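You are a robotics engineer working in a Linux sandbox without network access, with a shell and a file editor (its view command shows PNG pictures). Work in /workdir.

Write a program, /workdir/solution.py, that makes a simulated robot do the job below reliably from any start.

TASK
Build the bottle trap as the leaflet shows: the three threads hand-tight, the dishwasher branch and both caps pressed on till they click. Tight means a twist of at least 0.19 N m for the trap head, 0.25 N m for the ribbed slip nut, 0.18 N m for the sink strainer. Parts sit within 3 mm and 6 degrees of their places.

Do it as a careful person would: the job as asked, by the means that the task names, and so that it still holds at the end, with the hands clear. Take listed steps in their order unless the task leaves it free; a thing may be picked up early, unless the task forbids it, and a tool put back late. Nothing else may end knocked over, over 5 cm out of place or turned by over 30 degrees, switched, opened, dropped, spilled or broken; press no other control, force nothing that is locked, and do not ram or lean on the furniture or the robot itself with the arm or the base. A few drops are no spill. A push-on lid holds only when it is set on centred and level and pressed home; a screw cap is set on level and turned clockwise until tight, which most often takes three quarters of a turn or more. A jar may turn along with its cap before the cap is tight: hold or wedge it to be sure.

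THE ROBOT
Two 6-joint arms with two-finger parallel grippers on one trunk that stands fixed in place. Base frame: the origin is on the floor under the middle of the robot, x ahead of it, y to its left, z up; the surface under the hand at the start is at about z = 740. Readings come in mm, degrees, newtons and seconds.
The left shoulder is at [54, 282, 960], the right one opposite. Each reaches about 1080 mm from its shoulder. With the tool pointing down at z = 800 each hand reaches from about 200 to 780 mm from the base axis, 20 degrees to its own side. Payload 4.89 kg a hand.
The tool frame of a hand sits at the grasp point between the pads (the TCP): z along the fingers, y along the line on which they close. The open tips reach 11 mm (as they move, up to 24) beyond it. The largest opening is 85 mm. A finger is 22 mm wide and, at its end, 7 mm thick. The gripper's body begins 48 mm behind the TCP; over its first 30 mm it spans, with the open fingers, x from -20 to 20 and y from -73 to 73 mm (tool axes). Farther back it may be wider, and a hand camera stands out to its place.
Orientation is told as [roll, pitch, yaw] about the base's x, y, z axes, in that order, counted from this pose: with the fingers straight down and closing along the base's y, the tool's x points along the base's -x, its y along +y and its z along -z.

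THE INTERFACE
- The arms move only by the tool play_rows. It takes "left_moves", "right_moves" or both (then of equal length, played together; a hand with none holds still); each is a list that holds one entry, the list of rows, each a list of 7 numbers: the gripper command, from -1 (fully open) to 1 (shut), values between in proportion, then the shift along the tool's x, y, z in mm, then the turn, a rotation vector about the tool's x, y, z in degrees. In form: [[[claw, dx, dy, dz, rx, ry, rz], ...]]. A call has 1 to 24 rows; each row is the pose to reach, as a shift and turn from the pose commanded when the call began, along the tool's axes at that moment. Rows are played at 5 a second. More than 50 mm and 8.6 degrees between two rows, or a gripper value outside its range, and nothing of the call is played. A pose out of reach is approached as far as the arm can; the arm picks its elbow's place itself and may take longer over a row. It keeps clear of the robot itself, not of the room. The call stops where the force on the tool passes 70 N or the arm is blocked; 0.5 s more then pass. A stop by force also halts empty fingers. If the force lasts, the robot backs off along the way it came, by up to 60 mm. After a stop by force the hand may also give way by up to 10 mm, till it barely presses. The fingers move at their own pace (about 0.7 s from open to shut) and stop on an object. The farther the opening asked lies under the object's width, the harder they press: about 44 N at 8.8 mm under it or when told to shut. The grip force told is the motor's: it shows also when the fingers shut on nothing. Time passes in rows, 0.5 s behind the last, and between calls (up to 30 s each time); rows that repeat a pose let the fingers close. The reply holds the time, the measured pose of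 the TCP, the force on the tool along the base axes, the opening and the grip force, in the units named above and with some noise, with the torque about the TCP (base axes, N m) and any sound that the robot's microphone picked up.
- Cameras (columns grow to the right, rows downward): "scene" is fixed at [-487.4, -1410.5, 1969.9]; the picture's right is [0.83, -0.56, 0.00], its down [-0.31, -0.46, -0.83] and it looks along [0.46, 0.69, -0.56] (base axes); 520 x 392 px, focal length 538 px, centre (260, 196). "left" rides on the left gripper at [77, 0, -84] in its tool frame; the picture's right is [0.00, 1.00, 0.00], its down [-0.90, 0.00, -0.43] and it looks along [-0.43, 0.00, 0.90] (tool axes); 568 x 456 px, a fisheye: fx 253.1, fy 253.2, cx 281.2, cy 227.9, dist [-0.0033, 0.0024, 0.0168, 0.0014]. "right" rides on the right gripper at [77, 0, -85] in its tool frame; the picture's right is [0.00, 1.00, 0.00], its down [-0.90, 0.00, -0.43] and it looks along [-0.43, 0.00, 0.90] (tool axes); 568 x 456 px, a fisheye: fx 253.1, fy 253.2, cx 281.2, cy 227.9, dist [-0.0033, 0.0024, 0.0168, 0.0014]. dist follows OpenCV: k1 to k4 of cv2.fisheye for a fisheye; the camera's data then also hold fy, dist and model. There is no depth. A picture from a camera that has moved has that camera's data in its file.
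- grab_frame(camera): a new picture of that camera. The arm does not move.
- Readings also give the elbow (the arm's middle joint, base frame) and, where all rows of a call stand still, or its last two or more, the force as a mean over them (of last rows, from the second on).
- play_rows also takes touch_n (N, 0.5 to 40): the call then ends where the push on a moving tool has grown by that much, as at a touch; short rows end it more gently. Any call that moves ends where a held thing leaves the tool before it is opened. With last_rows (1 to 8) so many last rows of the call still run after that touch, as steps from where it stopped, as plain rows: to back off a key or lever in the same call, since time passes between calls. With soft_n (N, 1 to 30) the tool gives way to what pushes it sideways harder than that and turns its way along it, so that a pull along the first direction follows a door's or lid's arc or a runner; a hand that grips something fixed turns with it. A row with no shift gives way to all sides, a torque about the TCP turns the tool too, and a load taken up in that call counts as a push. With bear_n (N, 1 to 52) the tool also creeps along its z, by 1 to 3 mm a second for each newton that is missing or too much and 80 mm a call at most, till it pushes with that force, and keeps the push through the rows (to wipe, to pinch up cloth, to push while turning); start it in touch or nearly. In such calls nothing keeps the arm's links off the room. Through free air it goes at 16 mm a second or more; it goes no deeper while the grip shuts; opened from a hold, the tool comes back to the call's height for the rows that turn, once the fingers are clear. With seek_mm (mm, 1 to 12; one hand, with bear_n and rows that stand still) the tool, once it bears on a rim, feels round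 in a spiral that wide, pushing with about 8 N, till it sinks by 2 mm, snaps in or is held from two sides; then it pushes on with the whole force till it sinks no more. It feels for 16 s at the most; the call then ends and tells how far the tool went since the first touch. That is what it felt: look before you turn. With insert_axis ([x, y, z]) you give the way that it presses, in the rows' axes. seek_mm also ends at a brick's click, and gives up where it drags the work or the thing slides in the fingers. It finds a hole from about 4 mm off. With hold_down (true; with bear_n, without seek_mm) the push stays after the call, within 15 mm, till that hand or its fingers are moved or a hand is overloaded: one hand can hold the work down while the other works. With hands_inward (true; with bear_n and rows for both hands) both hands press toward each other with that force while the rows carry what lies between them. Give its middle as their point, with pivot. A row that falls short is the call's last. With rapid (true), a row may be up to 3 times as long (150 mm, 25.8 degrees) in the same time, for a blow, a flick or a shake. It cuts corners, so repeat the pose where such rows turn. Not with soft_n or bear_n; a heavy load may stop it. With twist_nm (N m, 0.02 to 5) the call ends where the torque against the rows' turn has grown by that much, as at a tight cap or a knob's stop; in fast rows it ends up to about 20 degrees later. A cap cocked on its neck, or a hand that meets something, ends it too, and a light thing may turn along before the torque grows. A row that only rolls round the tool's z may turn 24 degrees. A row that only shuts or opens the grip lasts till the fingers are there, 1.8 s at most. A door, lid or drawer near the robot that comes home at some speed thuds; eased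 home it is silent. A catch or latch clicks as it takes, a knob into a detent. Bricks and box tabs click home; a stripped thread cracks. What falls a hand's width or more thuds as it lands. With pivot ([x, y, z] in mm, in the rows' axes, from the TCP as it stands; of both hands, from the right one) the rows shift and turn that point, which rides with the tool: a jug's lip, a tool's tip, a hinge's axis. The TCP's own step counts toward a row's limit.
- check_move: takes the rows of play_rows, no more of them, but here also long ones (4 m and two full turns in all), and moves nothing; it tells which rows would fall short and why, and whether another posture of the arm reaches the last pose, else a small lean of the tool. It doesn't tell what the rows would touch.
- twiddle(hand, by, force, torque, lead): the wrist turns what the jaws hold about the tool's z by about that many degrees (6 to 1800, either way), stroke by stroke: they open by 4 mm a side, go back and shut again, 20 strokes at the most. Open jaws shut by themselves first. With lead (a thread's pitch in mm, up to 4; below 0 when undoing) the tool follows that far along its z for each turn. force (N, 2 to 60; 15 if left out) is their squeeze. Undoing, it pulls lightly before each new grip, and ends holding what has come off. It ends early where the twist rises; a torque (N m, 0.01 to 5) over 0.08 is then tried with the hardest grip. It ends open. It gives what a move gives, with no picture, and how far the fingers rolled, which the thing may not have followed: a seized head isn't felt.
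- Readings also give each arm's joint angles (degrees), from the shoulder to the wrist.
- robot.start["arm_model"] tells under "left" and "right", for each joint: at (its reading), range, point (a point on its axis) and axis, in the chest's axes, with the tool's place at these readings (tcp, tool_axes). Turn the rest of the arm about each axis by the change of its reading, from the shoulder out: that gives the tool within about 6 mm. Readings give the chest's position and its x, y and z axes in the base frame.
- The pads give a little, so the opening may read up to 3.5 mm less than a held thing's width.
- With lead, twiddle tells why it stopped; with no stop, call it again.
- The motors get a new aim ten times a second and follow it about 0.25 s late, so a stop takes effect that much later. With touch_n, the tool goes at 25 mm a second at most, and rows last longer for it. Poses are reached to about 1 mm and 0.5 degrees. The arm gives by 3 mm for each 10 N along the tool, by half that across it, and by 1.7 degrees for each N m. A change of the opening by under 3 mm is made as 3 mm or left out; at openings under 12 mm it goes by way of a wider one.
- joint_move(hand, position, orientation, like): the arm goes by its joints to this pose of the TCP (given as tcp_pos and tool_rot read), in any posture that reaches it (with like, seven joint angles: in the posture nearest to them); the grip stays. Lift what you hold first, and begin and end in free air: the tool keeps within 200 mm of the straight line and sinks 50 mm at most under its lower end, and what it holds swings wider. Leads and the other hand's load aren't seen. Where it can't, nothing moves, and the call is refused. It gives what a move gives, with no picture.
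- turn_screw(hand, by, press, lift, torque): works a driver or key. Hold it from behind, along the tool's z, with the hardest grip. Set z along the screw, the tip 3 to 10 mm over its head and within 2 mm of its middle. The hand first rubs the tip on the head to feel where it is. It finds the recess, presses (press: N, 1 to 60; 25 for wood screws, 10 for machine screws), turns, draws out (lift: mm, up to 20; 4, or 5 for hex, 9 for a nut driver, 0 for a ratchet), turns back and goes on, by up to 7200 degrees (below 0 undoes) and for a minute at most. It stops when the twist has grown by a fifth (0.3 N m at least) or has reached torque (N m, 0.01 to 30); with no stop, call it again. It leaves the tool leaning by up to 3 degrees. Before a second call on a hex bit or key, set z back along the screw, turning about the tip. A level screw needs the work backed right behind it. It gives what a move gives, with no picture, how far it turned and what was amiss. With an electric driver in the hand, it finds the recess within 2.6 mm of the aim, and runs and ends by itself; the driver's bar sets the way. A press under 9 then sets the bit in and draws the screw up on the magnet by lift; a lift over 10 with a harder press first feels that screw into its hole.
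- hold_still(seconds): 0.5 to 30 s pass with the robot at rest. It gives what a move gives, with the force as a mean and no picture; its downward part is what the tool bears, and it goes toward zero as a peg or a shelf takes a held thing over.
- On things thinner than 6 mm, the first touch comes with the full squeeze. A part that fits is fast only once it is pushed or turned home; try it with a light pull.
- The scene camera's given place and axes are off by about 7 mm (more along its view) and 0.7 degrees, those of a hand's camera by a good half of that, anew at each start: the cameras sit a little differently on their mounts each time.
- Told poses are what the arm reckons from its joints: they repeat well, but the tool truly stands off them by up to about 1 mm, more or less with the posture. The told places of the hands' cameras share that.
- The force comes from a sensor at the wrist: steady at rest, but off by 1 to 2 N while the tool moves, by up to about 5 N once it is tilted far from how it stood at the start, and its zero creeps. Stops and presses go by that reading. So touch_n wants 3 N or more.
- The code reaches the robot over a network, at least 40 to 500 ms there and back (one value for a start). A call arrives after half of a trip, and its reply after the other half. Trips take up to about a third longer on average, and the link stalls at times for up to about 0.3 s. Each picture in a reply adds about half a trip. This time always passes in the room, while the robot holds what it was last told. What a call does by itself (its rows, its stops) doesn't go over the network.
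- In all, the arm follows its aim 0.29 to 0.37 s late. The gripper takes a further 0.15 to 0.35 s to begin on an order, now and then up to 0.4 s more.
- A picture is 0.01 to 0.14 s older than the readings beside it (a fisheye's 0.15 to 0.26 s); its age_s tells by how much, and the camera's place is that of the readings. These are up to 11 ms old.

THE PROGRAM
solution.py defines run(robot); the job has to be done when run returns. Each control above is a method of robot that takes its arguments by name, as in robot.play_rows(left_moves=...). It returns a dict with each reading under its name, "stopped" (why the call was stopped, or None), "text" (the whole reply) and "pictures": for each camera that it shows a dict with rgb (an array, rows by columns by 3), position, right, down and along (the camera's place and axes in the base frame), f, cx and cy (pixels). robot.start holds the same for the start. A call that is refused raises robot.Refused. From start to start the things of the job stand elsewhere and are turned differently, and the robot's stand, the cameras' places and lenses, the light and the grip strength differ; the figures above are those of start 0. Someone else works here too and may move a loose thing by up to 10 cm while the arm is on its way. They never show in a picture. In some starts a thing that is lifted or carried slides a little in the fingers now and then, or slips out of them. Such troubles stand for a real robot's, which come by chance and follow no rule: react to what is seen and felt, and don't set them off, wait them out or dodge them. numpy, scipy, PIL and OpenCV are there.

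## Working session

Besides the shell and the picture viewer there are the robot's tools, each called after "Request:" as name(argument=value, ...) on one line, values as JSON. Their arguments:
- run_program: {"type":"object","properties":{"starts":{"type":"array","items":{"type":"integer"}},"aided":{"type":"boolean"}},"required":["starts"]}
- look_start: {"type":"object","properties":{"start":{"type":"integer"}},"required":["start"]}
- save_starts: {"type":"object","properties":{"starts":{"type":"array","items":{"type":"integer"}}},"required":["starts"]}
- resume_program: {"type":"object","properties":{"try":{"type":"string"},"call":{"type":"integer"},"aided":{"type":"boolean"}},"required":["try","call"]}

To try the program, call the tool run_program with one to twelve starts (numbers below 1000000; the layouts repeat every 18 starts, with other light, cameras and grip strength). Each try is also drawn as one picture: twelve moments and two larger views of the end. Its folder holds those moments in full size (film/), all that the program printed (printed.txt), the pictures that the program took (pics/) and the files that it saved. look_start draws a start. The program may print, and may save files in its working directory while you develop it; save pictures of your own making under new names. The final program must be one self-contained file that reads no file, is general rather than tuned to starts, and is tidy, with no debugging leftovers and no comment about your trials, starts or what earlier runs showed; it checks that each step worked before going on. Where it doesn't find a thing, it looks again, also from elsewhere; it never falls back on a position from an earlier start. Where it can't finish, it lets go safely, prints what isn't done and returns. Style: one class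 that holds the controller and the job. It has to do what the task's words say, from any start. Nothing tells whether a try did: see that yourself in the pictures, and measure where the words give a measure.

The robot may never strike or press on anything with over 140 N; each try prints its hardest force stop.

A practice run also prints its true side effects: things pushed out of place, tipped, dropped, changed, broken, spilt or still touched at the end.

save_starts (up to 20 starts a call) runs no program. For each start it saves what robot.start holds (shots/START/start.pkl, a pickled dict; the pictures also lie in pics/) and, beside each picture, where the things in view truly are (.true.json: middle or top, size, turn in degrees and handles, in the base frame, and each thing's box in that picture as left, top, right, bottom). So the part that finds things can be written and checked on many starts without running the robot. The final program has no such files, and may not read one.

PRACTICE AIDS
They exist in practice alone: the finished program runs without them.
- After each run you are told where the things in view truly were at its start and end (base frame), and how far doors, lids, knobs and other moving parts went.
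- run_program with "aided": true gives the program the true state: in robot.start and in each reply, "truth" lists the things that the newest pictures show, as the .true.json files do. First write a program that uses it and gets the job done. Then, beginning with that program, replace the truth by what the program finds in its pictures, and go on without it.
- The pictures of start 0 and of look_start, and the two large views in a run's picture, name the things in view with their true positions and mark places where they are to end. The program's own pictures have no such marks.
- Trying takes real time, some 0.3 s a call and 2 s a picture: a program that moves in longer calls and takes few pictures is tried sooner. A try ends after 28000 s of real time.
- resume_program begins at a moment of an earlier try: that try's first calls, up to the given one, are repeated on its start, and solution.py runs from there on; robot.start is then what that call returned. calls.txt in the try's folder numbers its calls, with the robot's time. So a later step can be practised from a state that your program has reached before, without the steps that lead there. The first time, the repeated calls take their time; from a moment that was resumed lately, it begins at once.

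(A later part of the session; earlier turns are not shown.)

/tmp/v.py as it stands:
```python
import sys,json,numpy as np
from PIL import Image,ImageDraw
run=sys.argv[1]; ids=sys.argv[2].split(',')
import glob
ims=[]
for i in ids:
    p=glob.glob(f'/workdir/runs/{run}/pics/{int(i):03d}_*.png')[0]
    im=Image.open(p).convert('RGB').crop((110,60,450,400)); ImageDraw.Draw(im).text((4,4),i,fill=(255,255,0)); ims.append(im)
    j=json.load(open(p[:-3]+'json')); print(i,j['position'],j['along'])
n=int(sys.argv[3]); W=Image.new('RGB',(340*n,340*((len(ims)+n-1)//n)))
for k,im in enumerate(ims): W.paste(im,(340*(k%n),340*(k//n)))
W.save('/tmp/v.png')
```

```bash
cd /workdir; ls -la --time-style=full-iso runs/050_start318 runs/050_start321 | head -30; ls -la --time-style=full-iso runs/049_*/printed.txt; uptime
```

```text
runs/050_start318:
total 1600
drwxr-xr-x   4 agent agent    4096 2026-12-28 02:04:10.845280429 +0000 .
drwxr-xr-x 153 agent agent    4096 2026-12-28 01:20:27.417398244 +0000 ..
-rw-r--r--   1 agent agent   17111 1970-01-01 00:00:00.000000000 +0000 calls.txt
drwxr-xr-x   2 agent agent    4096 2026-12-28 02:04:10.701280435 +0000 film
-rw-r--r--   1 agent agent 1493516 1970-01-01 00:00:00.000000000 +0000 film.png
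drwxr-xr-x   2 agent agent   12288 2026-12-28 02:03:09.417201705 +0000 pics
-rw-r--r--   1 agent agent     218 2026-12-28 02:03:15.737282904 +0000 printed.txt
-rw-r--r--   1 agent agent   92372 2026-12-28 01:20:27.425009102 +0000 solution.py

runs/050_start321:
total 1600
drwxr-xr-x   4 agent agent    4096 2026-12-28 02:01:11.513288482 +0000 .
drwxr-xr-x 153 agent agent    4096 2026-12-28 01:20:27.417398244 +0000 ..
-rw-r--r--   1 agent agent   15989 1970-01-01 00:00:00.000000000 +0000 calls.txt
drwxr-xr-x   2 agent agent    4096 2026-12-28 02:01:11.329288491 +0000 film
-rw-r--r--   1 agent agent 1497824 1970-01-01 00:00:00.000000000 +0000 film.png
drwxr-xr-x   2 agent agent   12288 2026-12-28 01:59:50.105141797 +0000 pics
-rw-r--r--   1 agent agent      71 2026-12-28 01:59:59.789291704 +0000 printed.txt
-rw-r--r--   1 agent agent   92372 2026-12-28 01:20:25.967043142 +0000 solution.py
-rw-r--r-- 1 agent agent 252 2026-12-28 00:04:32.089789872 +0000 runs/049_start318/printed.txt
-rw-r--r-- 1 agent agent  69 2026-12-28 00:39:18.017509142 +0000 runs/049_start319/printed.txt
-rw-r--r-- 1 agent agent  26 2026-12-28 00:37:06.137524470 +0000 runs/049_start320/printed.txt
-rw-r--r-- 1 agent agent 627 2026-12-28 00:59:26.037454891 +0000 runs/049_start321/printed.txt
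-rw-r--r-- 1 agent agent  81 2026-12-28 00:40:32.041505818 +0000 runs/049_start322/printed.txt
-rw-r--r-- 1 agent agent  72 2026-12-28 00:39:56.149507430 +0000 runs/049_start324/printed.txt
-rw-r--r-- 1 agent agent  72 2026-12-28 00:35:41.925518847 +0000 runs/049_start326/printed.txt
-rw-r--r-- 1 agent agent  26 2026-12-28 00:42:03.869501694 +0000 runs/049_start329/printed.txt
-rw-r--r-- 1 agent agent  26 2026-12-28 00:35:06.641557256 +0000 runs/049_start331/printed.txt
-rw-r--r-- 1 agent agent 228 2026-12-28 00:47:26.409487209 +0000 runs/049_start335/printed.txt
 02:04:30 up 21:38,  0 users,  load average: 0.01, 0.04, 0.05
```

View /workdir/runs/050_start318/film.png

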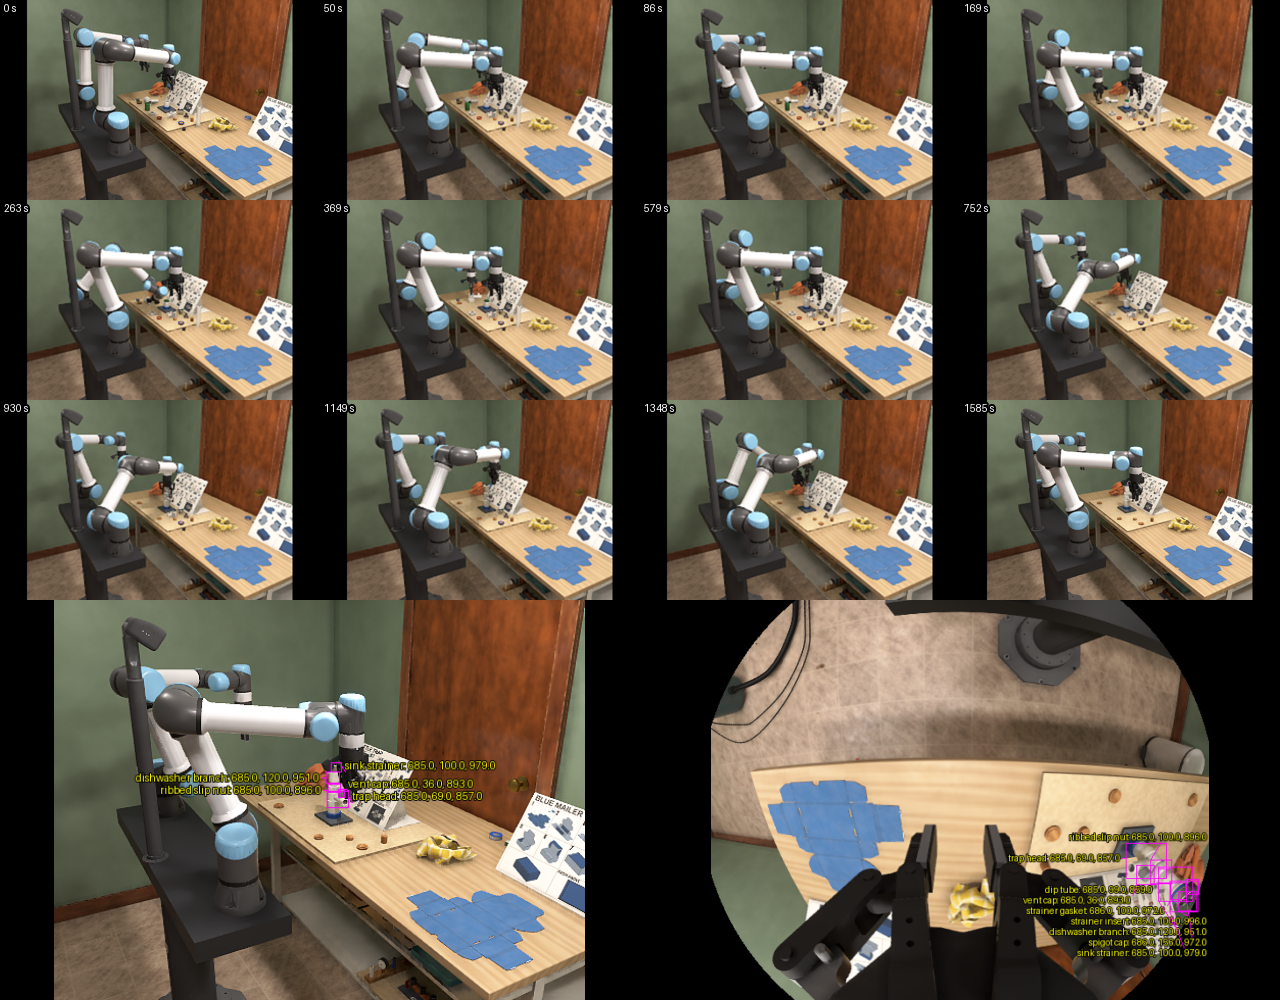

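Request:
run_program(starts=[336,337,338,339,340,341,342,343,344,345])

```text
start 336: the program ran to its end; ended at 1277 s after 687 calls; force stops 0; side effects: none; picture: runs/051_start336/film.png
truly, at the start (base frame, mm): catch cup middle [536.0, 170.0, 785.0], turned 125.0 degrees; bowl seal middle [545.0, 350.0, 763.0], turned -90.0 degrees; vent float middle [797.0, 396.0, 764.0], turned -19.0 degrees; dip tube middle [737.0, -277.0, 822.0], turned 18.0 degrees; slip washer middle [535.0, -40.0, 764.0], turned -90.0 degrees; strainer gasket middle [635.0, -200.0, 763.0], turned -90.0 degrees; strainer insert middle [735.0, -120.0, 770.0], turned -90.0 degrees; trap head middle [639.0, 296.0, 775.0], turned -4.0 degrees; vent cap middle [560.0, 416.0, 765.0], turned -128.0 degrees; ribbed slip nut middle [527.0, 63.0, 763.0], turned -92.0 degrees; dishwasher branch middle [628.0, -65.0, 779.0], turned 11.0 degrees; spigot cap middle [608.0, -278.0, 750.0], turned 134.0 degrees; sink strainer middle [735.0, -40.0, 772.0], turned -90.0 degrees; trap bowl stand middle [685.0, 100.0, 791.0], turned -90.0 degrees; leaflet middle [889.0, 100.0, 885.0], turned -90.0 degrees; trap parts board middle [740.0, 100.0, 761.0], turned -90.0 degrees
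truly, at the end (base frame, mm): dip tube middle [685.0, 100.0, 859.0], turned -120.0 degrees; slip washer middle [685.0, 100.0, 898.0], turned -15.0 degrees; strainer gasket middle [685.0, 100.0, 972.0], turned -5.0 degrees; strainer insert middle [686.0, 101.0, 997.0], turned -19.0 degrees; trap head middle [685.0, 68.0, 857.0], turned -90.0 degrees; vent cap middle [685.0, 36.0, 893.0], turned -115.0 degrees; ribbed slip nut middle [685.0, 100.0, 896.0], turned 8.0 degrees; dishwasher branch middle [685.0, 121.0, 951.0], turned -91.0 degrees; spigot cap middle [685.0, 156.0, 972.0], turned -8.0 degrees; sink strainer middle [685.0, 100.0, 979.0], turned -126.0 degrees
The dishwasher branch stands 3 degrees askew.
The bottle trap is built.

start 337: the program ran to its end; ended at 1395 s after 669 calls; force stops 0; side effects: none; picture: runs/051_start337/film.png
truly, at the start (base frame, mm): catch cup middle [576.0, 73.0, 785.0], turned 65.0 degrees; bowl seal middle [545.0, 200.0, 763.0], turned -90.0 degrees; vent float middle [765.0, 163.0, 764.0], turned 36.0 degrees; dip tube middle [564.0, -350.0, 834.0], turned -42.0 degrees; slip washer middle [535.0, -190.0, 764.0], turned -90.0 degrees; strainer gasket middle [635.0, -350.0, 763.0], turned -90.0 degrees; strainer insert middle [735.0, -270.0, 770.0], turned -90.0 degrees; trap head middle [645.0, 198.0, 789.0], turned -90.0 degrees; vent cap middle [708.0, 215.0, 765.0], turned -180.0 degrees; ribbed slip nut middle [532.0, -125.0, 763.0], turned -16.0 degrees; dishwasher branch middle [627.0, -202.0, 779.0], turned 17.0 degrees; spigot cap middle [565.0, -420.0, 750.0], turned 75.0 degrees; sink strainer middle [735.0, -190.0, 772.0], turned -90.0 degrees; trap bowl stand middle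 [685.0, -50.0, 791.0], turned -90.0 degrees; trap parts board middle [740.0, -50.0, 761.0], turned -90.0 degrees; yellow dish towel middle [870.0, -541.0, 769.0], its own corners [[983.0, -595.0, 746.0], [885.0, -549.0, 741.0], [791.0, -493.0, 741.0], [900.0, -480.0, 741.0]], 16% lying open
truly, at the end (base frame, mm): catch cup middle [686.0, -50.0, 807.0], turned 157.0 degrees; dip tube middle [685.0, -50.0, 859.0], turned 89.0 degrees; slip washer middle [685.0, -49.0, 898.0], turned -134.0 degrees; strainer gasket middle [686.0, -50.0, 972.0], turned 39.0 degrees; strainer insert middle [685.0, -49.0, 996.0], turned -71.0 degrees; trap head middle [685.0, -81.0, 857.0], turned -90.0 degrees; vent cap middle [685.0, -114.0, 893.0], turned 59.0 degrees; ribbed slip nut middle [685.0, -50.0, 896.0], turned 54.0 degrees; dishwasher branch middle [685.0, -29.0, 951.0], turned -89.0 degrees; spigot cap middle [684.0, 6.0, 972.0], turned 20.0 degrees; sink strainer middle [685.0, -50.0, 979.0], turned 43.0 degrees
The dishwasher branch: the arm was stopped: stopped in row 2 (right hand): the held thing left the tool; the commanded pose is now the measured one.
The dishwasher branch stands 4 degrees askew.
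The bottle trap is built.

start 338: the program ran to its end; ended at 1254 s after 658 calls; force stops 0; side effects: none; picture: runs/051_start338/film.png
truly, at the start (base frame, mm): catch cup middle [699.0, 122.0, 785.0], turned 156.0 degrees; bowl seal middle [495.0, 250.0, 763.0], turned -90.0 degrees; vent float middle [552.0, 164.0, 764.0], turned 35.0 degrees; dip tube middle [606.0, -375.0, 822.0], turned 21.0 degrees; slip washer middle [485.0, -140.0, 764.0], turned -90.0 degrees; strainer gasket middle [585.0, -300.0, 763.0], turned -90.0 degrees; strainer insert middle [685.0, -220.0, 770.0], turned -90.0 degrees; trap head middle [595.0, 249.0, 789.0], turned -90.0 degrees; vent cap middle [526.0, 337.0, 765.0], turned -159.0 degrees; ribbed slip nut middle [477.0, -234.0, 763.0], turned 79.0 degrees; dishwasher branch middle [498.0, -49.0, 779.0], turned -63.0 degrees; spigot cap middle [676.0, -377.0, 750.0], turned 52.0 degrees; sink strainer middle [683.0, -121.0, 772.0], turned 95.0 degrees; trap bowl stand middle [635.0, 0.0, 791.0], turned -90.0 degrees; trap parts board middle [690.0, 0.0, 761.0], turned -90.0 degrees; leaflet middle [839.0, 0.0, 885.0], turned -90.0 degrees
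truly, at the end (base frame, mm): dip tube middle [636.0, 1.0, 859.0], turned -71.0 degrees; slip washer middle [636.0, 1.0, 898.0], turned -139.0 degrees; strainer gasket middle [636.0, 1.0, 972.0], turned 30.0 degrees; strainer insert middle [636.0, 1.0, 996.0], turned 28.0 degrees; trap head middle [636.0, -31.0, 857.0], turned -89.0 degrees; vent cap middle [637.0, -63.0, 893.0], turned -159.0 degrees; ribbed slip nut middle [635.0, 1.0, 896.0], turned 171.0 degrees; dishwasher branch middle [636.0, 21.0, 951.0], turned -91.0 degrees; spigot cap middle [637.0, 57.0, 972.0], turned 175.0 degrees; sink strainer middle [636.0, 1.0, 979.0], turned 175.0 degrees
The bottle trap is built.

start 339: the program ran to its end; ended at 1362 s after 705 calls; force stops 0; side effects: none; picture: runs/051_start339/film.png
truly, at the start (base frame, mm): catch cup middle [404.0, 102.0, 785.0], turned -177.0 degrees; bowl seal middle [445.0, 300.0, 763.0], turned -90.0 degrees; vent float middle [534.0, 211.0, 764.0], turned 99.0 degrees; dip tube middle [616.0, -349.0, 822.0], turned 70.0 degrees; slip washer middle [435.0, -90.0, 764.0], turned -90.0 degrees; strainer gasket middle [535.0, -250.0, 763.0], turned -90.0 degrees; strainer insert middle [635.0, -170.0, 770.0], turned -90.0 degrees; trap head middle [476.0, 414.0, 771.0], turned 71.0 degrees; vent cap middle [551.0, 375.0, 765.0], turned 162.0 degrees; ribbed slip nut middle [435.0, -170.0, 763.0], turned -90.0 degrees; dishwasher branch middle [535.0, -140.0, 779.0], turned -90.0 degrees; spigot cap middle [491.0, -332.0, 750.0], turned -150.0 degrees; sink strainer middle [464.0, -4.0, 772.0], turned 147.0 degrees; trap bowl stand middle [585.0, 50.0, 791.0], turned -90.0 degrees; trap parts board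 middle [640.0, 50.0, 761.0], turned -90.0 degrees; leaflet middle [789.0, 50.0, 885.0], turned -90.0 degrees
truly, at the end (base frame, mm): catch cup middle [586.0, 50.0, 807.0], turned 26.0 degrees; dip tube middle [585.0, 51.0, 859.0], turned -147.0 degrees; slip washer middle [585.0, 50.0, 898.0], turned -150.0 degrees; strainer gasket middle [585.0, 51.0, 972.0], turned 24.0 degrees; strainer insert middle [585.0, 52.0, 996.0], turned 40.0 degrees; trap head middle [585.0, 19.0, 857.0], turned -90.0 degrees; vent cap middle [585.0, -13.0, 893.0], turned -104.0 degrees; ribbed slip nut middle [585.0, 51.0, 896.0], turned -107.0 degrees; dishwasher branch middle [585.0, 71.0, 951.0], turned -89.0 degrees; spigot cap middle [585.0, 107.0, 972.0], turned -26.0 degrees; sink strainer middle [585.0, 51.0, 979.0], turned 6.0 degrees
The vent cap: it slipped out of the fingers.
The dishwasher branch: it has slid in the fingers.
The bottle trap is built.

start 340: the program ran to its end; ended at 375 s after 176 calls; force stops 0; side effects: trap cup on the floor; picture: runs/051_start340/film.png
truly, at the start (base frame, mm): catch cup middle [449.0, 253.0, 785.0], turned -169.0 degrees; bowl seal middle [495.0, 350.0, 763.0], turned -90.0 degrees; vent float middle [698.0, 283.0, 764.0], turned 35.0 degrees; dip tube middle [490.0, -277.0, 822.0], turned 129.0 degrees; slip washer middle [485.0, -40.0, 764.0], turned -90.0 degrees; strainer gasket middle [585.0, -200.0, 763.0], turned -90.0 degrees; strainer insert middle [685.0, -120.0, 770.0], turned -90.0 degrees; trap head middle [581.0, 360.0, 775.0], turned 88.0 degrees; vent cap middle [656.0, 424.0, 765.0], turned 12.0 degrees; ribbed slip nut middle [453.0, 33.0, 763.0], turned -142.0 degrees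; dishwasher branch middle [578.0, -37.0, 779.0], turned -87.0 degrees; spigot cap middle [605.0, -293.0, 750.0], turned -38.0 degrees; sink strainer middle [516.0, 157.0, 772.0], turned 134.0 degrees; trap bowl stand middle [635.0, 100.0, 791.0], turned -90.0 degrees; orange t-shirt middle [809.0, 572.0, 772.0], its own corners (two of the hem, then the upper outer ends) [[805.0, 651.0, 741.0], [813.0, 579.0, 741.0], [711.0, 523.0, 741.0], [886.0, 627.0, 741.0]], the middle of its top edge [787.0, 488.0, 745.0], 20% lying open; leaflet middle [839.0, 100.0, 885.0], turned -90.0 degrees
truly, at the end (base frame, mm): catch cup middle [268.0, 215.0, 21.0], turned 69.0 degrees; bowl seal middle [495.0, 350.0, 763.0], turned -90.0 degrees; vent float middle [698.0, 283.0, 764.0], turned 35.0 degrees; dip tube middle [490.0, -277.0, 822.0], turned 129.0 degrees; slip washer middle [485.0, -40.0, 764.0], turned -90.0 degrees; strainer gasket middle [585.0, -200.0, 763.0], turned -90.0 degrees; strainer insert middle [685.0, -120.0, 770.0], turned -90.0 degrees; trap head middle [581.0, 360.0, 775.0], turned 88.0 degrees; vent cap middle [656.0, 424.0, 765.0], turned 12.0 degrees; ribbed slip nut middle [453.0, 33.0, 763.0], turned -142.0 degrees; dishwasher branch middle [578.0, -37.0, 779.0], turned -87.0 degrees; spigot cap middle [605.0, -293.0, 750.0], turned -38.0 degrees; sink strainer middle [516.0, 157.0, 772.0], turned 135.0 degrees
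The catch cup: it slipped out of the fingers.
Stopped: the catch cup is not to be found.
Not done: catch cup, bowl seal, trap head, vent float, vent cap, dip tube, slip washer, ribbed slip nut, dishwasher branch, spigot cap, strainer gasket, sink strainer, strainer insert.

start 341: the program ran to its end; ended at 1580 s after 723 calls; force stops 0; side effects: none; picture: runs/051_start341/film.png
truly, at the start (base frame, mm): catch cup middle [568.0, 183.0, 785.0], turned 66.0 degrees; bowl seal middle [595.0, 400.0, 763.0], turned -90.0 degrees; vent float middle [823.0, 386.0, 764.0], turned 60.0 degrees; dip tube middle [768.0, -189.0, 834.0], turned 31.0 degrees; slip washer middle [585.0, 10.0, 764.0], turned -90.0 degrees; strainer gasket middle [685.0, -150.0, 763.0], turned -90.0 degrees; strainer insert middle [565.0, 96.0, 770.0], turned -117.0 degrees; trap head middle [759.0, 424.0, 775.0], turned -96.0 degrees; vent cap middle [718.0, 516.0, 758.0], turned -12.0 degrees; ribbed slip nut middle [601.0, -72.0, 763.0], turned 4.0 degrees; dishwasher branch middle [685.0, -40.0, 779.0], turned -90.0 degrees; spigot cap middle [536.0, -183.0, 762.0], turned -155.0 degrees; sink strainer middle [780.0, 25.0, 772.0], turned -116.0 degrees; trap bowl stand middle [735.0, 150.0, 791.0], turned -90.0 degrees; trap parts board middle [790.0, 150.0, 761.0], turned -90.0 degrees; leaflet middle [939.0, 150.0, 885.0], turned -90.0 degrees
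truly, at the end (base frame, mm): dip tube middle [735.0, 150.0, 859.0], turned -105.0 degrees; strainer gasket middle [735.0, 150.0, 972.0], turned -91.0 degrees; strainer insert middle [735.0, 150.0, 996.0], turned 16.0 degrees; trap head middle [735.0, 118.0, 857.0], turned -90.0 degrees; vent cap middle [735.0, 86.0, 893.0], turned 43.0 degrees; ribbed slip nut middle [735.0, 150.0, 896.0], turned -15.0 degrees; dishwasher branch middle [736.0, 170.0, 951.0], turned -91.0 degrees; spigot cap middle [736.0, 206.0, 972.0], turned -126.0 degrees; sink strainer middle [735.0, 150.0, 979.0], turned -59.0 degrees
The bottle trap is built.

start 342: the program ran to its end; ended at 1992 s after 1083 calls; force stops 0; side effects: none; picture: runs/051_start342/film.png
truly, at the start (base frame, mm): catch cup middle [507.0, 309.0, 785.0], turned 24.0 degrees; bowl seal middle [445.0, 400.0, 763.0], turned -90.0 degrees; vent float middle [685.0, 401.0, 764.0], turned 49.0 degrees; dip tube middle [540.0, -320.0, 756.0], turned -180.0 degrees; slip washer middle [435.0, 10.0, 764.0], turned -90.0 degrees; strainer gasket middle [535.0, -150.0, 763.0], turned -90.0 degrees; strainer insert middle [606.0, -58.0, 770.0], turned 10.0 degrees; trap head middle [536.0, 435.0, 775.0], turned 105.0 degrees; vent cap middle [631.0, 344.0, 765.0], turned -127.0 degrees; ribbed slip nut middle [417.0, -65.0, 763.0], turned -35.0 degrees; dishwasher branch middle [531.0, -16.0, 779.0], turned 75.0 degrees; spigot cap middle [429.0, -216.0, 750.0], turned -71.0 degrees; sink strainer middle [635.0, 10.0, 772.0], turned -90.0 degrees; trap bowl stand middle [585.0, 150.0, 791.0], turned -90.0 degrees; leaflet middle [789.0, 150.0, 885.0], turned -90.0 degrees; trap parts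 board middle [640.0, 150.0, 761.0], turned -90.0 degrees
truly, at the end (base frame, mm): dip tube middle [586.0, 150.0, 859.0], turned -106.0 degrees; strainer gasket middle [585.0, 150.0, 972.0], turned 135.0 degrees; strainer insert middle [585.0, 151.0, 996.0], turned 142.0 degrees; trap head middle [585.0, 119.0, 857.0], turned -90.0 degrees; vent cap middle [585.0, 86.0, 893.0], turned 97.0 degrees; ribbed slip nut middle [585.0, 150.0, 896.0], turned 68.0 degrees; dishwasher branch middle [586.0, 171.0, 951.0], turned -91.0 degrees; spigot cap middle [587.0, 206.0, 972.0], turned 92.0 degrees; sink strainer middle [586.0, 150.0, 979.0], turned 53.0 degrees; trap bowl stand middle [585.0, 150.0, 791.0], turned -90.0 degrees
The bowl seal: it did not come up with the hand.
The strainer gasket: it does not show in the hand as it was taken.
The strainer gasket: it is not on the trap.
The strainer gasket: it did not come up with the hand.
The strainer gasket: the jaws did not get hold of it.
The strainer gasket: it did not come up with the hand.
The strainer gasket: it did not come up with the hand.
The bottle trap is built.

start 343: the program ran to its end; ended at 1656 s after 809 calls; force stops 0; side effects: none; picture: runs/051_start343/film.png
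truly, at the start (base frame, mm): catch cup middle [600.0, 238.0, 785.0], turned 97.0 degrees; bowl seal middle [495.0, 350.0, 763.0], turned -90.0 degrees; vent float middle [726.0, 357.0, 764.0], turned 72.0 degrees; dip tube middle [688.0, -285.0, 822.0], turned -58.0 degrees; slip washer middle [485.0, -40.0, 764.0], turned -90.0 degrees; strainer gasket middle [585.0, -200.0, 763.0], turned -90.0 degrees; strainer insert middle [701.0, -124.0, 770.0], turned -115.0 degrees; trap head middle [625.0, 398.0, 775.0], turned 93.0 degrees; vent cap middle [561.0, 330.0, 765.0], turned 179.0 degrees; ribbed slip nut middle [457.0, -114.0, 763.0], turned 58.0 degrees; dishwasher branch middle [497.0, 70.0, 779.0], turned -134.0 degrees; spigot cap middle [639.0, -239.0, 762.0], turned -104.0 degrees; sink strainer middle [617.0, -15.0, 772.0], turned -87.0 degrees; trap bowl stand middle [635.0, 100.0, 791.0], turned -90.0 degrees; trap parts board middle [690.0, 100.0, 761.0], turned -90.0 degrees; leaflet middle [839.0, 100.0, 885.0], turned -90.0 degrees
truly, at the end (base frame, mm): catch cup middle [636.0, 100.0, 807.0], turned -44.0 degrees; dip tube middle [636.0, 100.0, 859.0], turned -149.0 degrees; slip washer middle [636.0, 101.0, 898.0], turned -60.0 degrees; strainer gasket middle [635.0, 101.0, 973.0], turned -91.0 degrees; strainer insert middle [635.0, 101.0, 998.0], turned -83.0 degrees; trap head middle [635.0, 69.0, 857.0], turned -90.0 degrees; vent cap middle [635.0, 36.0, 893.0], turned -47.0 degrees; ribbed slip nut middle [635.0, 100.0, 896.0], turned 43.0 degrees; dishwasher branch middle [635.0, 120.0, 952.0], turned -90.0 degrees; spigot cap middle [636.0, 156.0, 973.0], turned -164.0 degrees; sink strainer middle [635.0, 100.0, 980.0],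 turned -148.0 degrees
The sink strainer: it does not go on to its seat.
The dishwasher branch stands 2 degrees askew.
The bottle trap is built.

start 344: the program ran to its end; ended at 1749 s after 888 calls; force stops 0; side effects: none; picture: runs/051_start344/film.png
truly, at the start (base frame, mm): catch cup middle [473.0, -3.0, 785.0], turned 76.0 degrees; bowl seal middle [495.0, 200.0, 763.0], turned -90.0 degrees; vent float middle [745.0, 182.0, 764.0], turned -13.0 degrees; dip tube middle [611.0, -423.0, 822.0], turned -129.0 degrees; slip washer middle [485.0, -190.0, 764.0], turned -90.0 degrees; strainer gasket middle [585.0, -350.0, 763.0], turned -90.0 degrees; strainer insert middle [674.0, -288.0, 770.0], turned -164.0 degrees; trap head middle [644.0, 231.0, 775.0], turned 80.0 degrees; vent cap middle [523.0, 278.0, 765.0], turned 49.0 degrees; ribbed slip nut middle [449.0, -280.0, 763.0], turned -34.0 degrees; dishwasher branch middle [589.0, -196.0, 779.0], turned 31.0 degrees; spigot cap middle [448.0, -428.0, 752.0], turned -179.0 degrees; sink strainer middle [685.0, -190.0, 772.0], turned -90.0 degrees; trap bowl stand middle [635.0, -50.0, 791.0], turned -90.0 degrees; trap parts board middle [690.0, -50.0, 761.0], turned -90.0 degrees; leaflet middle [839.0, -50.0, 885.0], turned -90.0 degrees
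truly, at the end (base frame, mm): catch cup middle [635.0, -50.0, 807.0], turned 158.0 degrees; dip tube middle [636.0, -50.0, 859.0], turned 130.0 degrees; slip washer middle [636.0, -50.0, 898.0], turned 109.0 degrees; strainer gasket middle [635.0, -50.0, 972.0], turned -98.0 degrees; strainer insert middle [636.0, -49.0, 996.0], turned -34.0 degrees; trap head middle [635.0, -81.0, 857.0], turned -90.0 degrees; vent cap middle [635.0, -114.0, 893.0], turned 48.0 degrees; ribbed slip nut middle [635.0, -50.0, 896.0], turned 48.0 degrees; dishwasher branch middle [636.0, -29.0, 951.0], turned -91.0 degrees; spigot cap middle [637.0, 6.0, 972.0], turned 74.0 degrees; sink strainer middle [636.0, -50.0, 979.0], turned 40.0 degrees
The slip washer: it has slid in the fingers.
The dishwasher branch: it slipped out of the fingers.
The dishwasher branch: it has slid in the fingers.
The dishwasher branch: it has slid in the fingers.
The spigot cap: the jaws did not get hold of it.
The spigot cap: the jaws did not get hold of it.
The bottle trap is built.

start 345: the program ran to its end; ended at 1642 s after 712 calls; force stops 0; side effects: none; picture: runs/051_start345/film.png
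truly, at the start (base frame, mm): catch cup middle [582.0, 112.0, 785.0], turned 119.0 degrees; bowl seal middle [495.0, 250.0, 763.0], turned -90.0 degrees; vent float middle [702.0, 303.0, 764.0], turned -7.0 degrees; dip tube middle [502.0, -374.0, 822.0], turned 42.0 degrees; slip washer middle [485.0, -140.0, 764.0], turned -90.0 degrees; strainer gasket middle [585.0, -300.0, 763.0], turned -90.0 degrees; strainer insert middle [648.0, -243.0, 770.0], turned -82.0 degrees; trap head middle [640.0, 192.0, 775.0], turned -170.0 degrees; vent cap middle [578.0, 346.0, 765.0], turned 59.0 degrees; ribbed slip nut middle [458.0, -239.0, 763.0], turned 27.0 degrees; dishwasher branch middle [568.0, -135.0, 779.0], turned -106.0 degrees; spigot cap middle [586.0, -371.0, 750.0], turned -155.0 degrees; sink strainer middle [685.0, -140.0, 772.0], turned -90.0 degrees; trap bowl stand middle [635.0, 0.0, 791.0], turned -90.0 degrees; trap parts board middle [690.0, 0.0, 761.0], turned -90.0 degrees; leaflet middle [839.0, 0.0, 885.0], turned -90.0 degrees
truly, at the end (base frame, mm): catch cup middle [636.0, 1.0, 807.0], turned -153.0 degrees; dip tube middle [635.0, 1.0, 859.0], turned -173.0 degrees; slip washer middle [635.0, 1.0, 898.0], turned -29.0 degrees; strainer gasket middle [636.0, 1.0, 972.0], turned -87.0 degrees; strainer insert middle [635.0, 0.0, 996.0], turned 43.0 degrees; trap head middle [635.0, -31.0, 857.0], turned -90.0 degrees; vent cap middle [635.0, -63.0, 893.0], turned -61.0 degrees; ribbed slip nut middle [635.0, 1.0, 896.0], turned -142.0 degrees; dishwasher branch middle [635.0, 21.0, 951.0], turned -90.0 degrees; spigot cap middle [636.0, 57.0, 972.0], turned -37.0 degrees; sink strainer middle [635.0, 1.0, 979.0], turned -74.0 degrees
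The vent float: it slipped out of the fingers.
The ribbed slip nut: it slipped out of the fingers.
The bottle trap is built.
```

```bash
cd /workdir; head -c 600 runs/051_start343/calls.txt; echo; grep -n -i "snap\|click\|sound" runs/051_start343/calls.txt | head; ls runs/051_start343/pics | grep png | tail -32 | tr '\n' ' '; echo; ls runs/051_start340/pics | grep png | tr '\n' ' '; sed -n 60,110p runs/051_start340/calls.txt | tr '\n' ';'; grep -h "dishwasher branch middle" -r runs/04[4679]*/printed.txt | head -2
```

```text
1 3.2 s play_rows
2 5.7 s play_rows
3 10.4 s play_rows
4 11.7 s play_rows
5 11.9 s grab_frame
6 13.7 s play_rows
7 15.2 s play_rows
8 17.6 s play_rows
9 18.9 s play_rows
10 19.1 s grab_frame
11 21.9 s play_rows
12 23.6 s play_rows
13 24.9 s play_rows
14 25.1 s grab_frame
15 27.6 s play_rows
16 28.8 s play_rows
17 29.1 s grab_frame
18 31.7 s play_rows
19 33.0 s play_rows
20 33.3 s grab_frame
21 36.5 s play_rows
22 37.7 s play_rows
23 38.0 s grab_frame
24 40.6 s play_rows
25 42.0 s play_rows
26 42.3 s grab_frame
27 45.5 s play_rows
28 49.4 s play_rows
29 50.7 s play_rows
30 50.9 s grab_frame
31 
537_right.png 541_right.png 544_right.png 547_right.png 556_right.png 571_right.png 574_right.png 578_right.png 581_right.png 584_right.png 629_right.png 647_right.png 650_right.png 653_right.png 656_right.png 659_right.png 669_right.png 728_right.png 732_right.png 735_right.png 746_right.png 817_right.png 820_right.png 823_right.png 833_right.png 837_right.png 841_right.png 844_right.png 847_right.png 856_right.png 865_right.png 868_right.png 
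000_left.png 000_right.png 000_scene.png 007_right.png 013_right.png 018_right.png 022_right.png 025_right.png 029_right.png 033_right.png 039_left.png 045_left.png 050_left.png 054_left.png 058_left.png 062_left.png 065_left.png 071_left.png 075_left.png 078_left.png 093_left.png 097_left.png 100_left.png 104_left.png 107_left.png 112_right.png 116_right.png 119_right.png 124_left.png 127_left.png 131_left.png 135_right.png 139_right.png 142_right.png 147_left.png 150_left.png 153_left.png 158_right.png 161_right.png 165_right.png 169_left.png 173_left.png 176_left.png 180_right.png 184_right.png 187_right.png 191_left.png 195_left.png 198_left.png 202_right.png 206_right.png 209_right.png 60 143.7 s play_rows;61 144.2 s grab_frame;62 146.1 s play_rows;63 148.7 s play_rows;64 150.8 s play_rows;65 153.1 s play_rows;66 155.0 s play_rows;67 157.3 s play_rows;68 159.2 s play_rows;69 161.0 s play_rows;70 162.9 s play_rows;71 165.9 s play_rows;72 167.4 s play_rows;73 167.8 s grab_frame;74 173.2 s play_rows;75 174.7 s play_rows;76 175.1 s grab_frame;77 179.3 s play_rows;78 180.8 s play_rows;79 181.2 s grab_frame;80 184.4 s play_rows;81 185.9 s play_rows;82 186.3 s grab_frame;83 189.5 s play_rows;84 190.9 s play_rows;85 191.4 s grab_frame;86 195.1 s play_rows;87 199.9 s play_rows;88 201.4 s play_rows;89 201.8 s grab_frame;90 205.0 s play_rows;91 206.4 s play_rows;92 206.9 s grab_frame;93 210.0 s play_rows;94 211.5 s play_rows;95 211.9 s grab_frame;96 215.8 s play_rows;97 219.3 s play_rows;98 220.8 s play_rows;99 221.2 s grab_frame;100 224.4 s play_rows;101 225.9 s play_rows;102 226.3 s grab_frame;103 229.4 s play_rows;104 230.9 s play_rows;105 231.4 s grab_frame;106 234.5 s play_rows;107 239.3 s play_rows;108 240.8 s play_rows;109 241.2 s grab_frame;110 244.3 s play_rows;
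```

View /workdir/runs/051_start340/film.png

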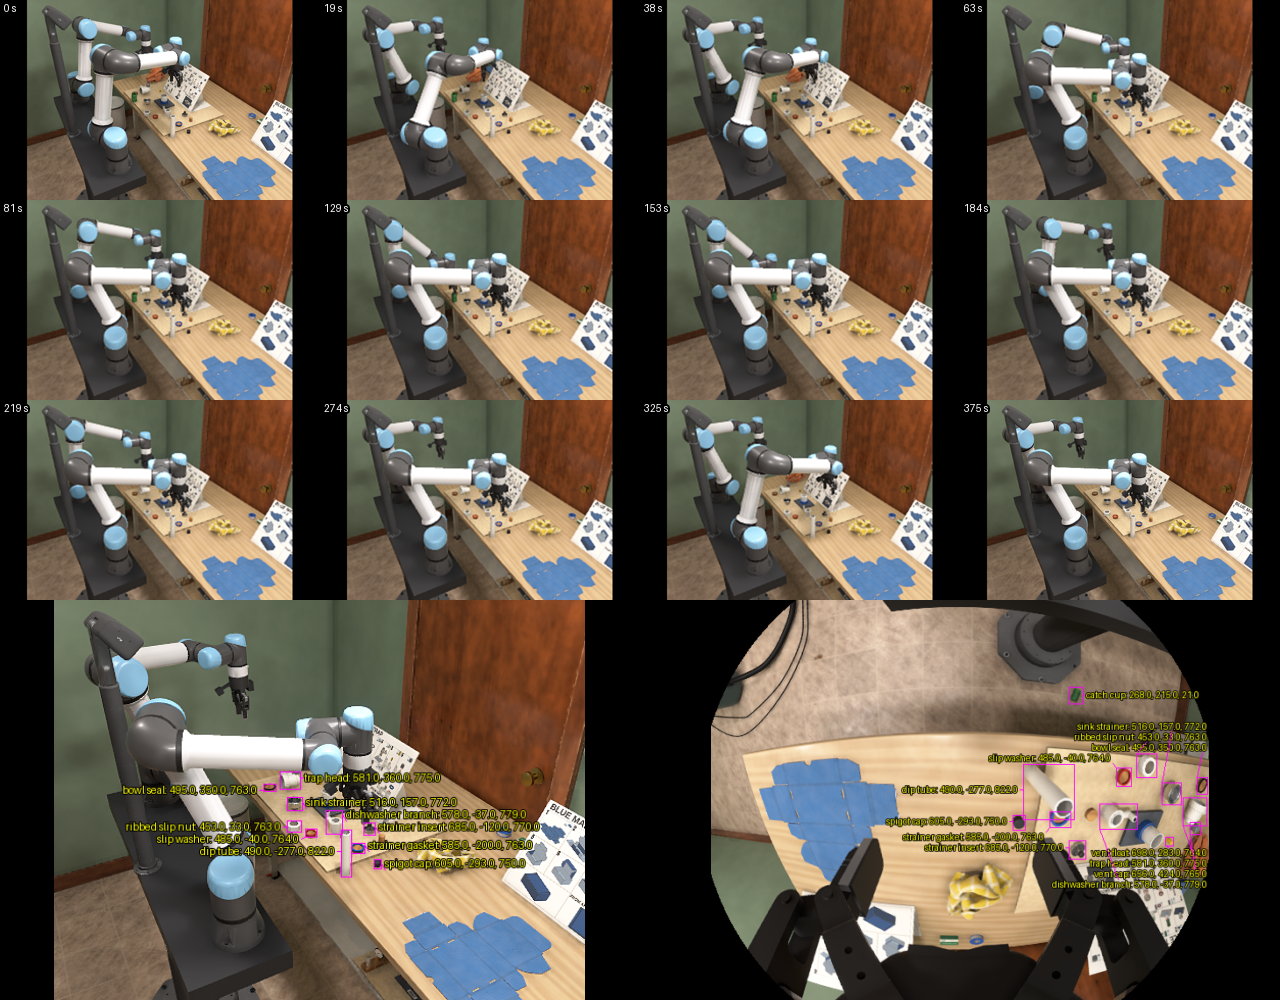

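```bash
cd /workdir; ls runs/051_start343/pics | grep png | tail -48 | tr '\n' ' '; python /tmp/v.py 051_start343 537,541,544,547,556,571,574,578,629,647,650,653,669,728,732,735,746,817,820,833,837,865,868,856 6 >/dev/null; awk '$1>=470' runs/051_start343/calls.txt | awk '{printf "%s:%s:%s ",$1,$2,substr($4,1,1)}'; sed -n 40,142p dev/src/3_motion.py
```

```text
404_right.png 413_right.png 418_right.png 422_right.png 426_right.png 429_right.png 433_right.png 437_right.png 445_right.png 495_right.png 498_right.png 502_right.png 505_right.png 508_right.png 516_right.png 534_right.png 537_right.png 541_right.png 544_right.png 547_right.png 556_right.png 571_right.png 574_right.png 578_right.png 581_right.png 584_right.png 629_right.png 647_right.png 650_right.png 653_right.png 656_right.png 659_right.png 669_right.png 728_right.png 732_right.png 735_right.png 746_right.png 817_right.png 820_right.png 823_right.png 833_right.png 837_right.png 841_right.png 844_right.png 847_right.png 856_right.png 865_right.png 868_right.png 470:999.6:p 471:1001.0:p 472:1002.3:p 473:1003.6:p 474:1004.8:p 475:1006.1:p 476:1007.4:p 477:1009.5:p 478:1011.2:p 479:1012.6:p 480:1014.2:p 481:1015.5:p 482:1015.7:g 483:1020.8:p 484:1022.1:p 485:1022.3:g 486:1029.3:p 487:1030.8:p 488:1032.1:p 489:1032.3:g 490:1037.4:p 491:1038.7:p 492:1039.0:g 493:1042.7:p 494:1044.0:p 495:1044.2:g 496:1046.1:p 497:1048.6:p 498:1050.5:p 499:1052.5:p 500:1054.4:p 501:1059.8:p 502:1061.2:p 503:1062.5:p 504:1062.8:g 505:1064.9:p 506:1066.5:p 507:1069.7:p 508:1071.0:p 509:1072.3:p 510:1073.6:p 511:1074.8:p 512:1076.1:p 513:1078.2:p 514:1080.0:p 515:1081.4:p 516:1082.9:p 517:1084.2:p 518:1084.5:g 519:1089.5:p 520:1090.8:p 521:1091.1:g 522:1097.2:p 523:1099.8:p 524:1101.1:p 525:1101.3:g 526:1106.4:p 527:1107.8:p 528:1108.1:g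 529:1111.0:p 530:1112.2:p 531:1112.5:g 532:1114.0:p 533:1116.5:p 534:1118.5:p 535:1119.6:p 536:1121.2:p 537:1122.7:p 538:1123.8:p 539:1124.8:p 540:1125.9:p 541:1126.9:p 542:1128.6:p 543:1130.3:p 544:1131.4:p 545:1132.5:p 546:1133.6:p 547:1134.6:p 548:1136.1:p 549:1137.6:p 550:1138.6:p 551:1140.3:p 552:1141.8:p 553:1142.8:p 554:1143.9:p 555:1145.0:p 556:1146.0:p 557:1147.5:p 558:1149.2:p 559:1150.3:p 560:1151.9:p 561:1153.6:p 562:1154.7:p 563:1155.8:p 564:1156.9:p 565:1157.9:p 566:1160.0:p 567:1161.1:p 568:1162.2:p 569:1163.2:p 570:1164.3:p 571:1166.0:p 572:1171.4:p 573:1172.4:p 574:1173.7:p 575:1174.0:g 576:1176.1:p 577:1178.0:p 578:1179.7:p 579:1181.4:p 580:1183.1:p 581:1184.5:p 582:1187.6:p 583:1189.8:p 584:1192.5:p 585:1194.4:p 586:1197.7:p 587:1199.8:p 588:1202.8:p 589:1204.7:p 590:1206.3:p 591:1207.5:p 592:1207.8:g 593:1212.9:p 594:1214.2:p 595:1214.5:g 596:1220.0:p 597:1221.3:p 598:1221.5:g 599:1226.6:p 600:1227.9:p 601:1228.1:g 602:1230.4:p 603:1231.7:p 604:1231.9:g 605:1233.5:p 606:1236.0:p 607:1237.7:p 608:1239.8:p 609:1241.4:p 610:1246.8:p 611:1249.0:p 612:1250.3:p 613:1250.6:g 614:1252.7:p 615:1254.4:p 616:1256.8:p 617:1258.2:p 618:1259.5:p 619:1261.9:p 620:1263.4:p 621:1264.7:p 622:1267.1:p 623:1268.6:p 624:1269.8:p 625:1272.3:p 626:1273.8:p 627:1275.1:p 628:1277.3:p 629:1278.7:p 630:1280.0:p 631:1282.2:p 632:1283.7:p 633:1285.2:p 634:1287.6:p 635:1289.1:p 636:1290.4:p 637:1292.5:p 638:1294.0:p 639:1295.3:p 640:1297.7:p 641:1299.2:p 642:1300.5:p 643:1302.7:p 644:1304.2:p 645:1305.4:p 646:1307.5:p 647:1308.8:p 648:1310.0:p 649:1312.1:p 650:1313.6:p 651:1314.9:p 652:1317.0:p 653:1318.5:p 654:1319.8:p 655:1322.1:p 656:1323.5:p 657:1324.8:p 658:1327.2:p 659:1328.7:p 660:1330.6:p 661:1335.8:p 662:1336.8:p 663:1339.2:p 664:1341.7:p 665:1343.3:p 666:1345.6:p 667:1347.3:p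 668:1349.0:p 669:1350.5:p 670:1351.8:p 671:1352.1:g 672:1357.2:p 673:1361.9:p 674:1363.2:p 675:1363.5:g 676:1365.9:p 677:1367.1:p 678:1367.5:g 679:1369.0:p 680:1371.5:p 681:1373.3:p 682:1375.4:p 683:1377.1:p 684:1383.2:p 685:1388.1:p 686:1390.5:p 687:1391.8:p 688:1392.1:g 689:1394.2:p 690:1395.9:p 691:1398.4:p 692:1399.9:p 693:1401.2:p 694:1404.1:p 695:1409.5:p 696:1411.7:p 697:1415.4:p 698:1417.1:p 699:1418.3:p 700:1423.4:p 701:1426.8:p 702:1428.5:p 703:1429.8:p 704:1432.0:p 705:1434.3:p 706:1435.5:p 707:1437.2:p 708:1438.5:p 709:1443.6:p 710:1448.9:p 711:1451.0:p 712:1452.3:p 713:1454.6:p 714:1456.8:p 715:1458.2:p 716:1459.9:p 717:1461.1:p 718:1466.2:p 719:1471.3:p 720:1473.2:p 721:1474.5:p 722:1476.8:p 723:1479.0:p 724:1480.3:p 725:1482.0:p 726:1483.2:p 727:1485.7:p 728:1487.0:p 729:1494.3:p 730:1496.4:p 731:1498.1:p 732:1499.4:p 733:1500.4:p 734:1501.7:p 735:1503.5:p 736:1504.8:p 737:1512.7:p 738:1518.0:p 739:1519.2:p 740:1521.9:p 741:1523.6:p 742:1524.8:p 743:1525.9:p 744:1527.2:p 745:1528.9:p 746:1530.2:p 747:1532.8:p 748:1534.5:p 749:1536.2:p 750:1537.9:p 751:1539.5:p 752:1541.2:p 753:1543.9:p 754:1548.8:p 755:1550.3:p 756:1551.6:p 757:1551.9:g 758:1556.9:p 759:1558.2:p 760:1558.5:g 761:1562.0:p 762:1563.3:p 763:1563.6:g 764:1565.1:p 765:1567.5:p 766:1569.2:p 767:1570.7:p 768:1572.3:p 769:1574.0:p 770:1575.8:p 771:1577.3:p 772:1578.5:p 773:1578.8:g 774:1583.9:p 775:1588.6:p 776:1589.9:p 777:1590.2:g 778:1597.1:p 779:1598.6:p 780:1599.9:p 781:1600.2:g 782:1605.3:p 783:1606.5:p 784:1606.8:g 785:1609.1:p 786:1610.3:p 787:1610.6:g 788:1612.2:p 789:1614.6:p 790:1616.9:p 791:1619.0:p 792:1620.7:p 793:1625.7:p 794:1627.0:p 795:1627.3:g 796:1629.4:p 797:1631.1:p 798:1634.3:p 799:1636.0:p 800:1637.7:p 801:1639.2:p 802:1640.7:p 803:1642.0:p 804:1642.2:g 805:1647.3:p 806:1648.6:p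 807:1648.9:g 808:1654.6:p 809:1656.1:p 
    def joints(self, hand, p, R):
        """The arm's joint angles at a pose, in the posture it works in; None if out of reach."""
        arm, side = self.arms[hand], SIDES[hand]
        wrist = p - arm.tool * R[:, 2] - arm.base
        if np.hypot(*wrist[:2]) < arm.offset + 100:
            return None
        pan = bearing(wrist) + side * np.degrees(np.arcsin(arm.offset / np.hypot(*wrist[:2])))
        out, normal = heading(pan), heading(pan + 90)
        link = unit(np.cross(R[:, 2], normal))
        end = wrist - arm.wrist * link
        cosine = ((end @ out) ** 2 + end[2] ** 2 - arm.upper ** 2 - arm.fore ** 2) / (2 * arm.upper * arm.fore)
        if abs(cosine) > 0.99:
            return None
        elbow = np.arccos(cosine)
        shoulder = np.arctan2(end @ out, end[2]) - np.arctan2(arm.fore * np.sin(elbow), arm.upper + arm.fore * cosine)
        roll = np.arctan2(R[:, 0] @ np.cross(link, R[:, 2]), -R[:, 0] @ link)
        q = np.array([-side * pan, *np.degrees([shoulder, elbow, shoulder + elbow + np.arctan2(link[2], link @ out),
                                                np.arccos(-side * (R[:, 2] @ normal)), -side * roll])])
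        return q if (q > arm.range[:, 0] + 1).all() and (q < arm.range[:, 1] - 1).all() and q[4] > 15 else None

    def reachable(self, hand, *poses):
        """Whether the arm gets to all these poses with its wrist at ease."""
        return all(q is not None and q[3] < 215 and 25 < q[4] < 155 and abs(q[5]) < ROLL_LIMIT
                   for q in (self.joints(hand, *pose) for pose in poses))

    def path(self, hand, start, goal, step=40):
        """Poses along the straight way, eased at both ends and rolling the way the wrist can; None if there is none."""
        (p0, R0), (p, R) = start, goal
        lean = rotvec(swing(R0[:, 2], R[:, 2]))
        short = rotvec((turn(lean) @ R0).T @ R)[2]
        for roll in (short, short - 360 * np.sign(short)):
            n = int(np.ceil(1.3 * max(0.1, np.linalg.norm(p - p0) / step, np.linalg.norm([*lean, roll]) / 8.4)))
            share = np.arange(n + 1) / n
            poses = [(p0 + (p - p0) * u, turn(lean, u) @ R0 @ turn(UP, roll * u))
                     for u in share - 0.3 * np.sin(2 * np.pi * share) / (2 * np.pi)]
            q = [self.joints(hand, *pose) for pose in poses]
            if all(x is not None for x in q) and abs(np.diff(q, axis=0)).max() < 60:
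                return poses[1:]
        return None

    def play(self, hand, poses, **options):
        """Plays up to 24 poses as one call. Returns why it stopped early, or None."""
        p0, R0 = self.aim[hand]
        claw = float(np.clip(1 - 2 * self.gap[hand] / 85, -1, 1))
        rows = [[claw, *(R0.T @ (p - p0)).tolist(), *rotvec(R0.T @ R).tolist()] for p, R in poses]
        try:
            self.now = self.robot.play_rows(**{hand + "_moves": [rows]}, **options)
        except self.robot.Refused as refusal:
            raise RuntimeError(f"a move was refused: {refusal}") from None
        self.sounds += self.now["text"].partition("heard")[2]
        stopped, (p, R), (q, Q) = self.now["stopped"], poses[-1], self.pose(hand)
        if stopped:
            self.aim = {each: self.pose(each) for each in SIDES}
            if "held thing" in stopped and any(self.held[each] and each in stopped for each in SIDES):
                raise RuntimeError("it slipped out of the fingers")
        elif "bear_n" in options:
            self.aim[hand] = p + R[:, 2] * ((q - 0.5 * self.force(hand) - p) @ R[:, 2]), R
        elif options or np.linalg.norm(self.force(hand)) > 3:
            self.aim[hand] = p, R
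        else:
            trust = 1 if np.linalg.norm(q - p) > 1.5 else 0.25 * (np.linalg.norm(p - p0) > 3)
            self.aim[hand] = p + trust * (q - p), R @ turn(rotvec(R.T @ Q), trust)
        return stopped

    def follow(self, hand, poses, **options):
        for i in range(0, len(poses), 20):
            stopped = self.play(hand, poses[i:i + 20], **options)
            if stopped and not options:
                raise RuntimeError("the arm was stopped: " + stopped)
            if stopped:
                return stopped
        return None

    def go(self, hand, p, R=None, step=40, **options):
        """Moves in a straight line, in rows of at most step mm, and comes to rest."""
        poses = self.path(hand, self.aim[hand], (p, self.aim[hand][1] if R is None else R), step)
        if poses is None:
            raise RuntimeError("a place is out of reach")
        return self.follow(hand, poses + poses[-1:], **options)

    def shift(self, hand, by, step=40, **options):
        return self.go(hand, self.aim[hand][0] + by, None, step, **options)

    def stay(self, hand, rows=2, **options):
        return self.play(hand, [self.aim[hand]] * rows, **options)

    def roll(self, hand, degrees, rate, **options):
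        """Turns clockwise about the tool's axis, by at most rate degrees a row."""
        (p, R), n = self.aim[hand], int(np.ceil(abs(degrees) / rate))
        poses = [(p, R @ turn(UP, degrees * (i + 1) / n)) for i in range(n)]
        rows = min(24, int(175 / rate))
        for i in range(0, n, rows):
            stopped = self.play(hand, [(self.aim[hand][0], Q) for _, Q in poses[i:i + rows]], **options)
            if stopped:
                return stopped
        return None

    def grip(self, hand, gap):
        self.gap[hand] = min(gap, 85)
        self.stay(hand)
        return self.now[hand + "_finger_gap"]
```

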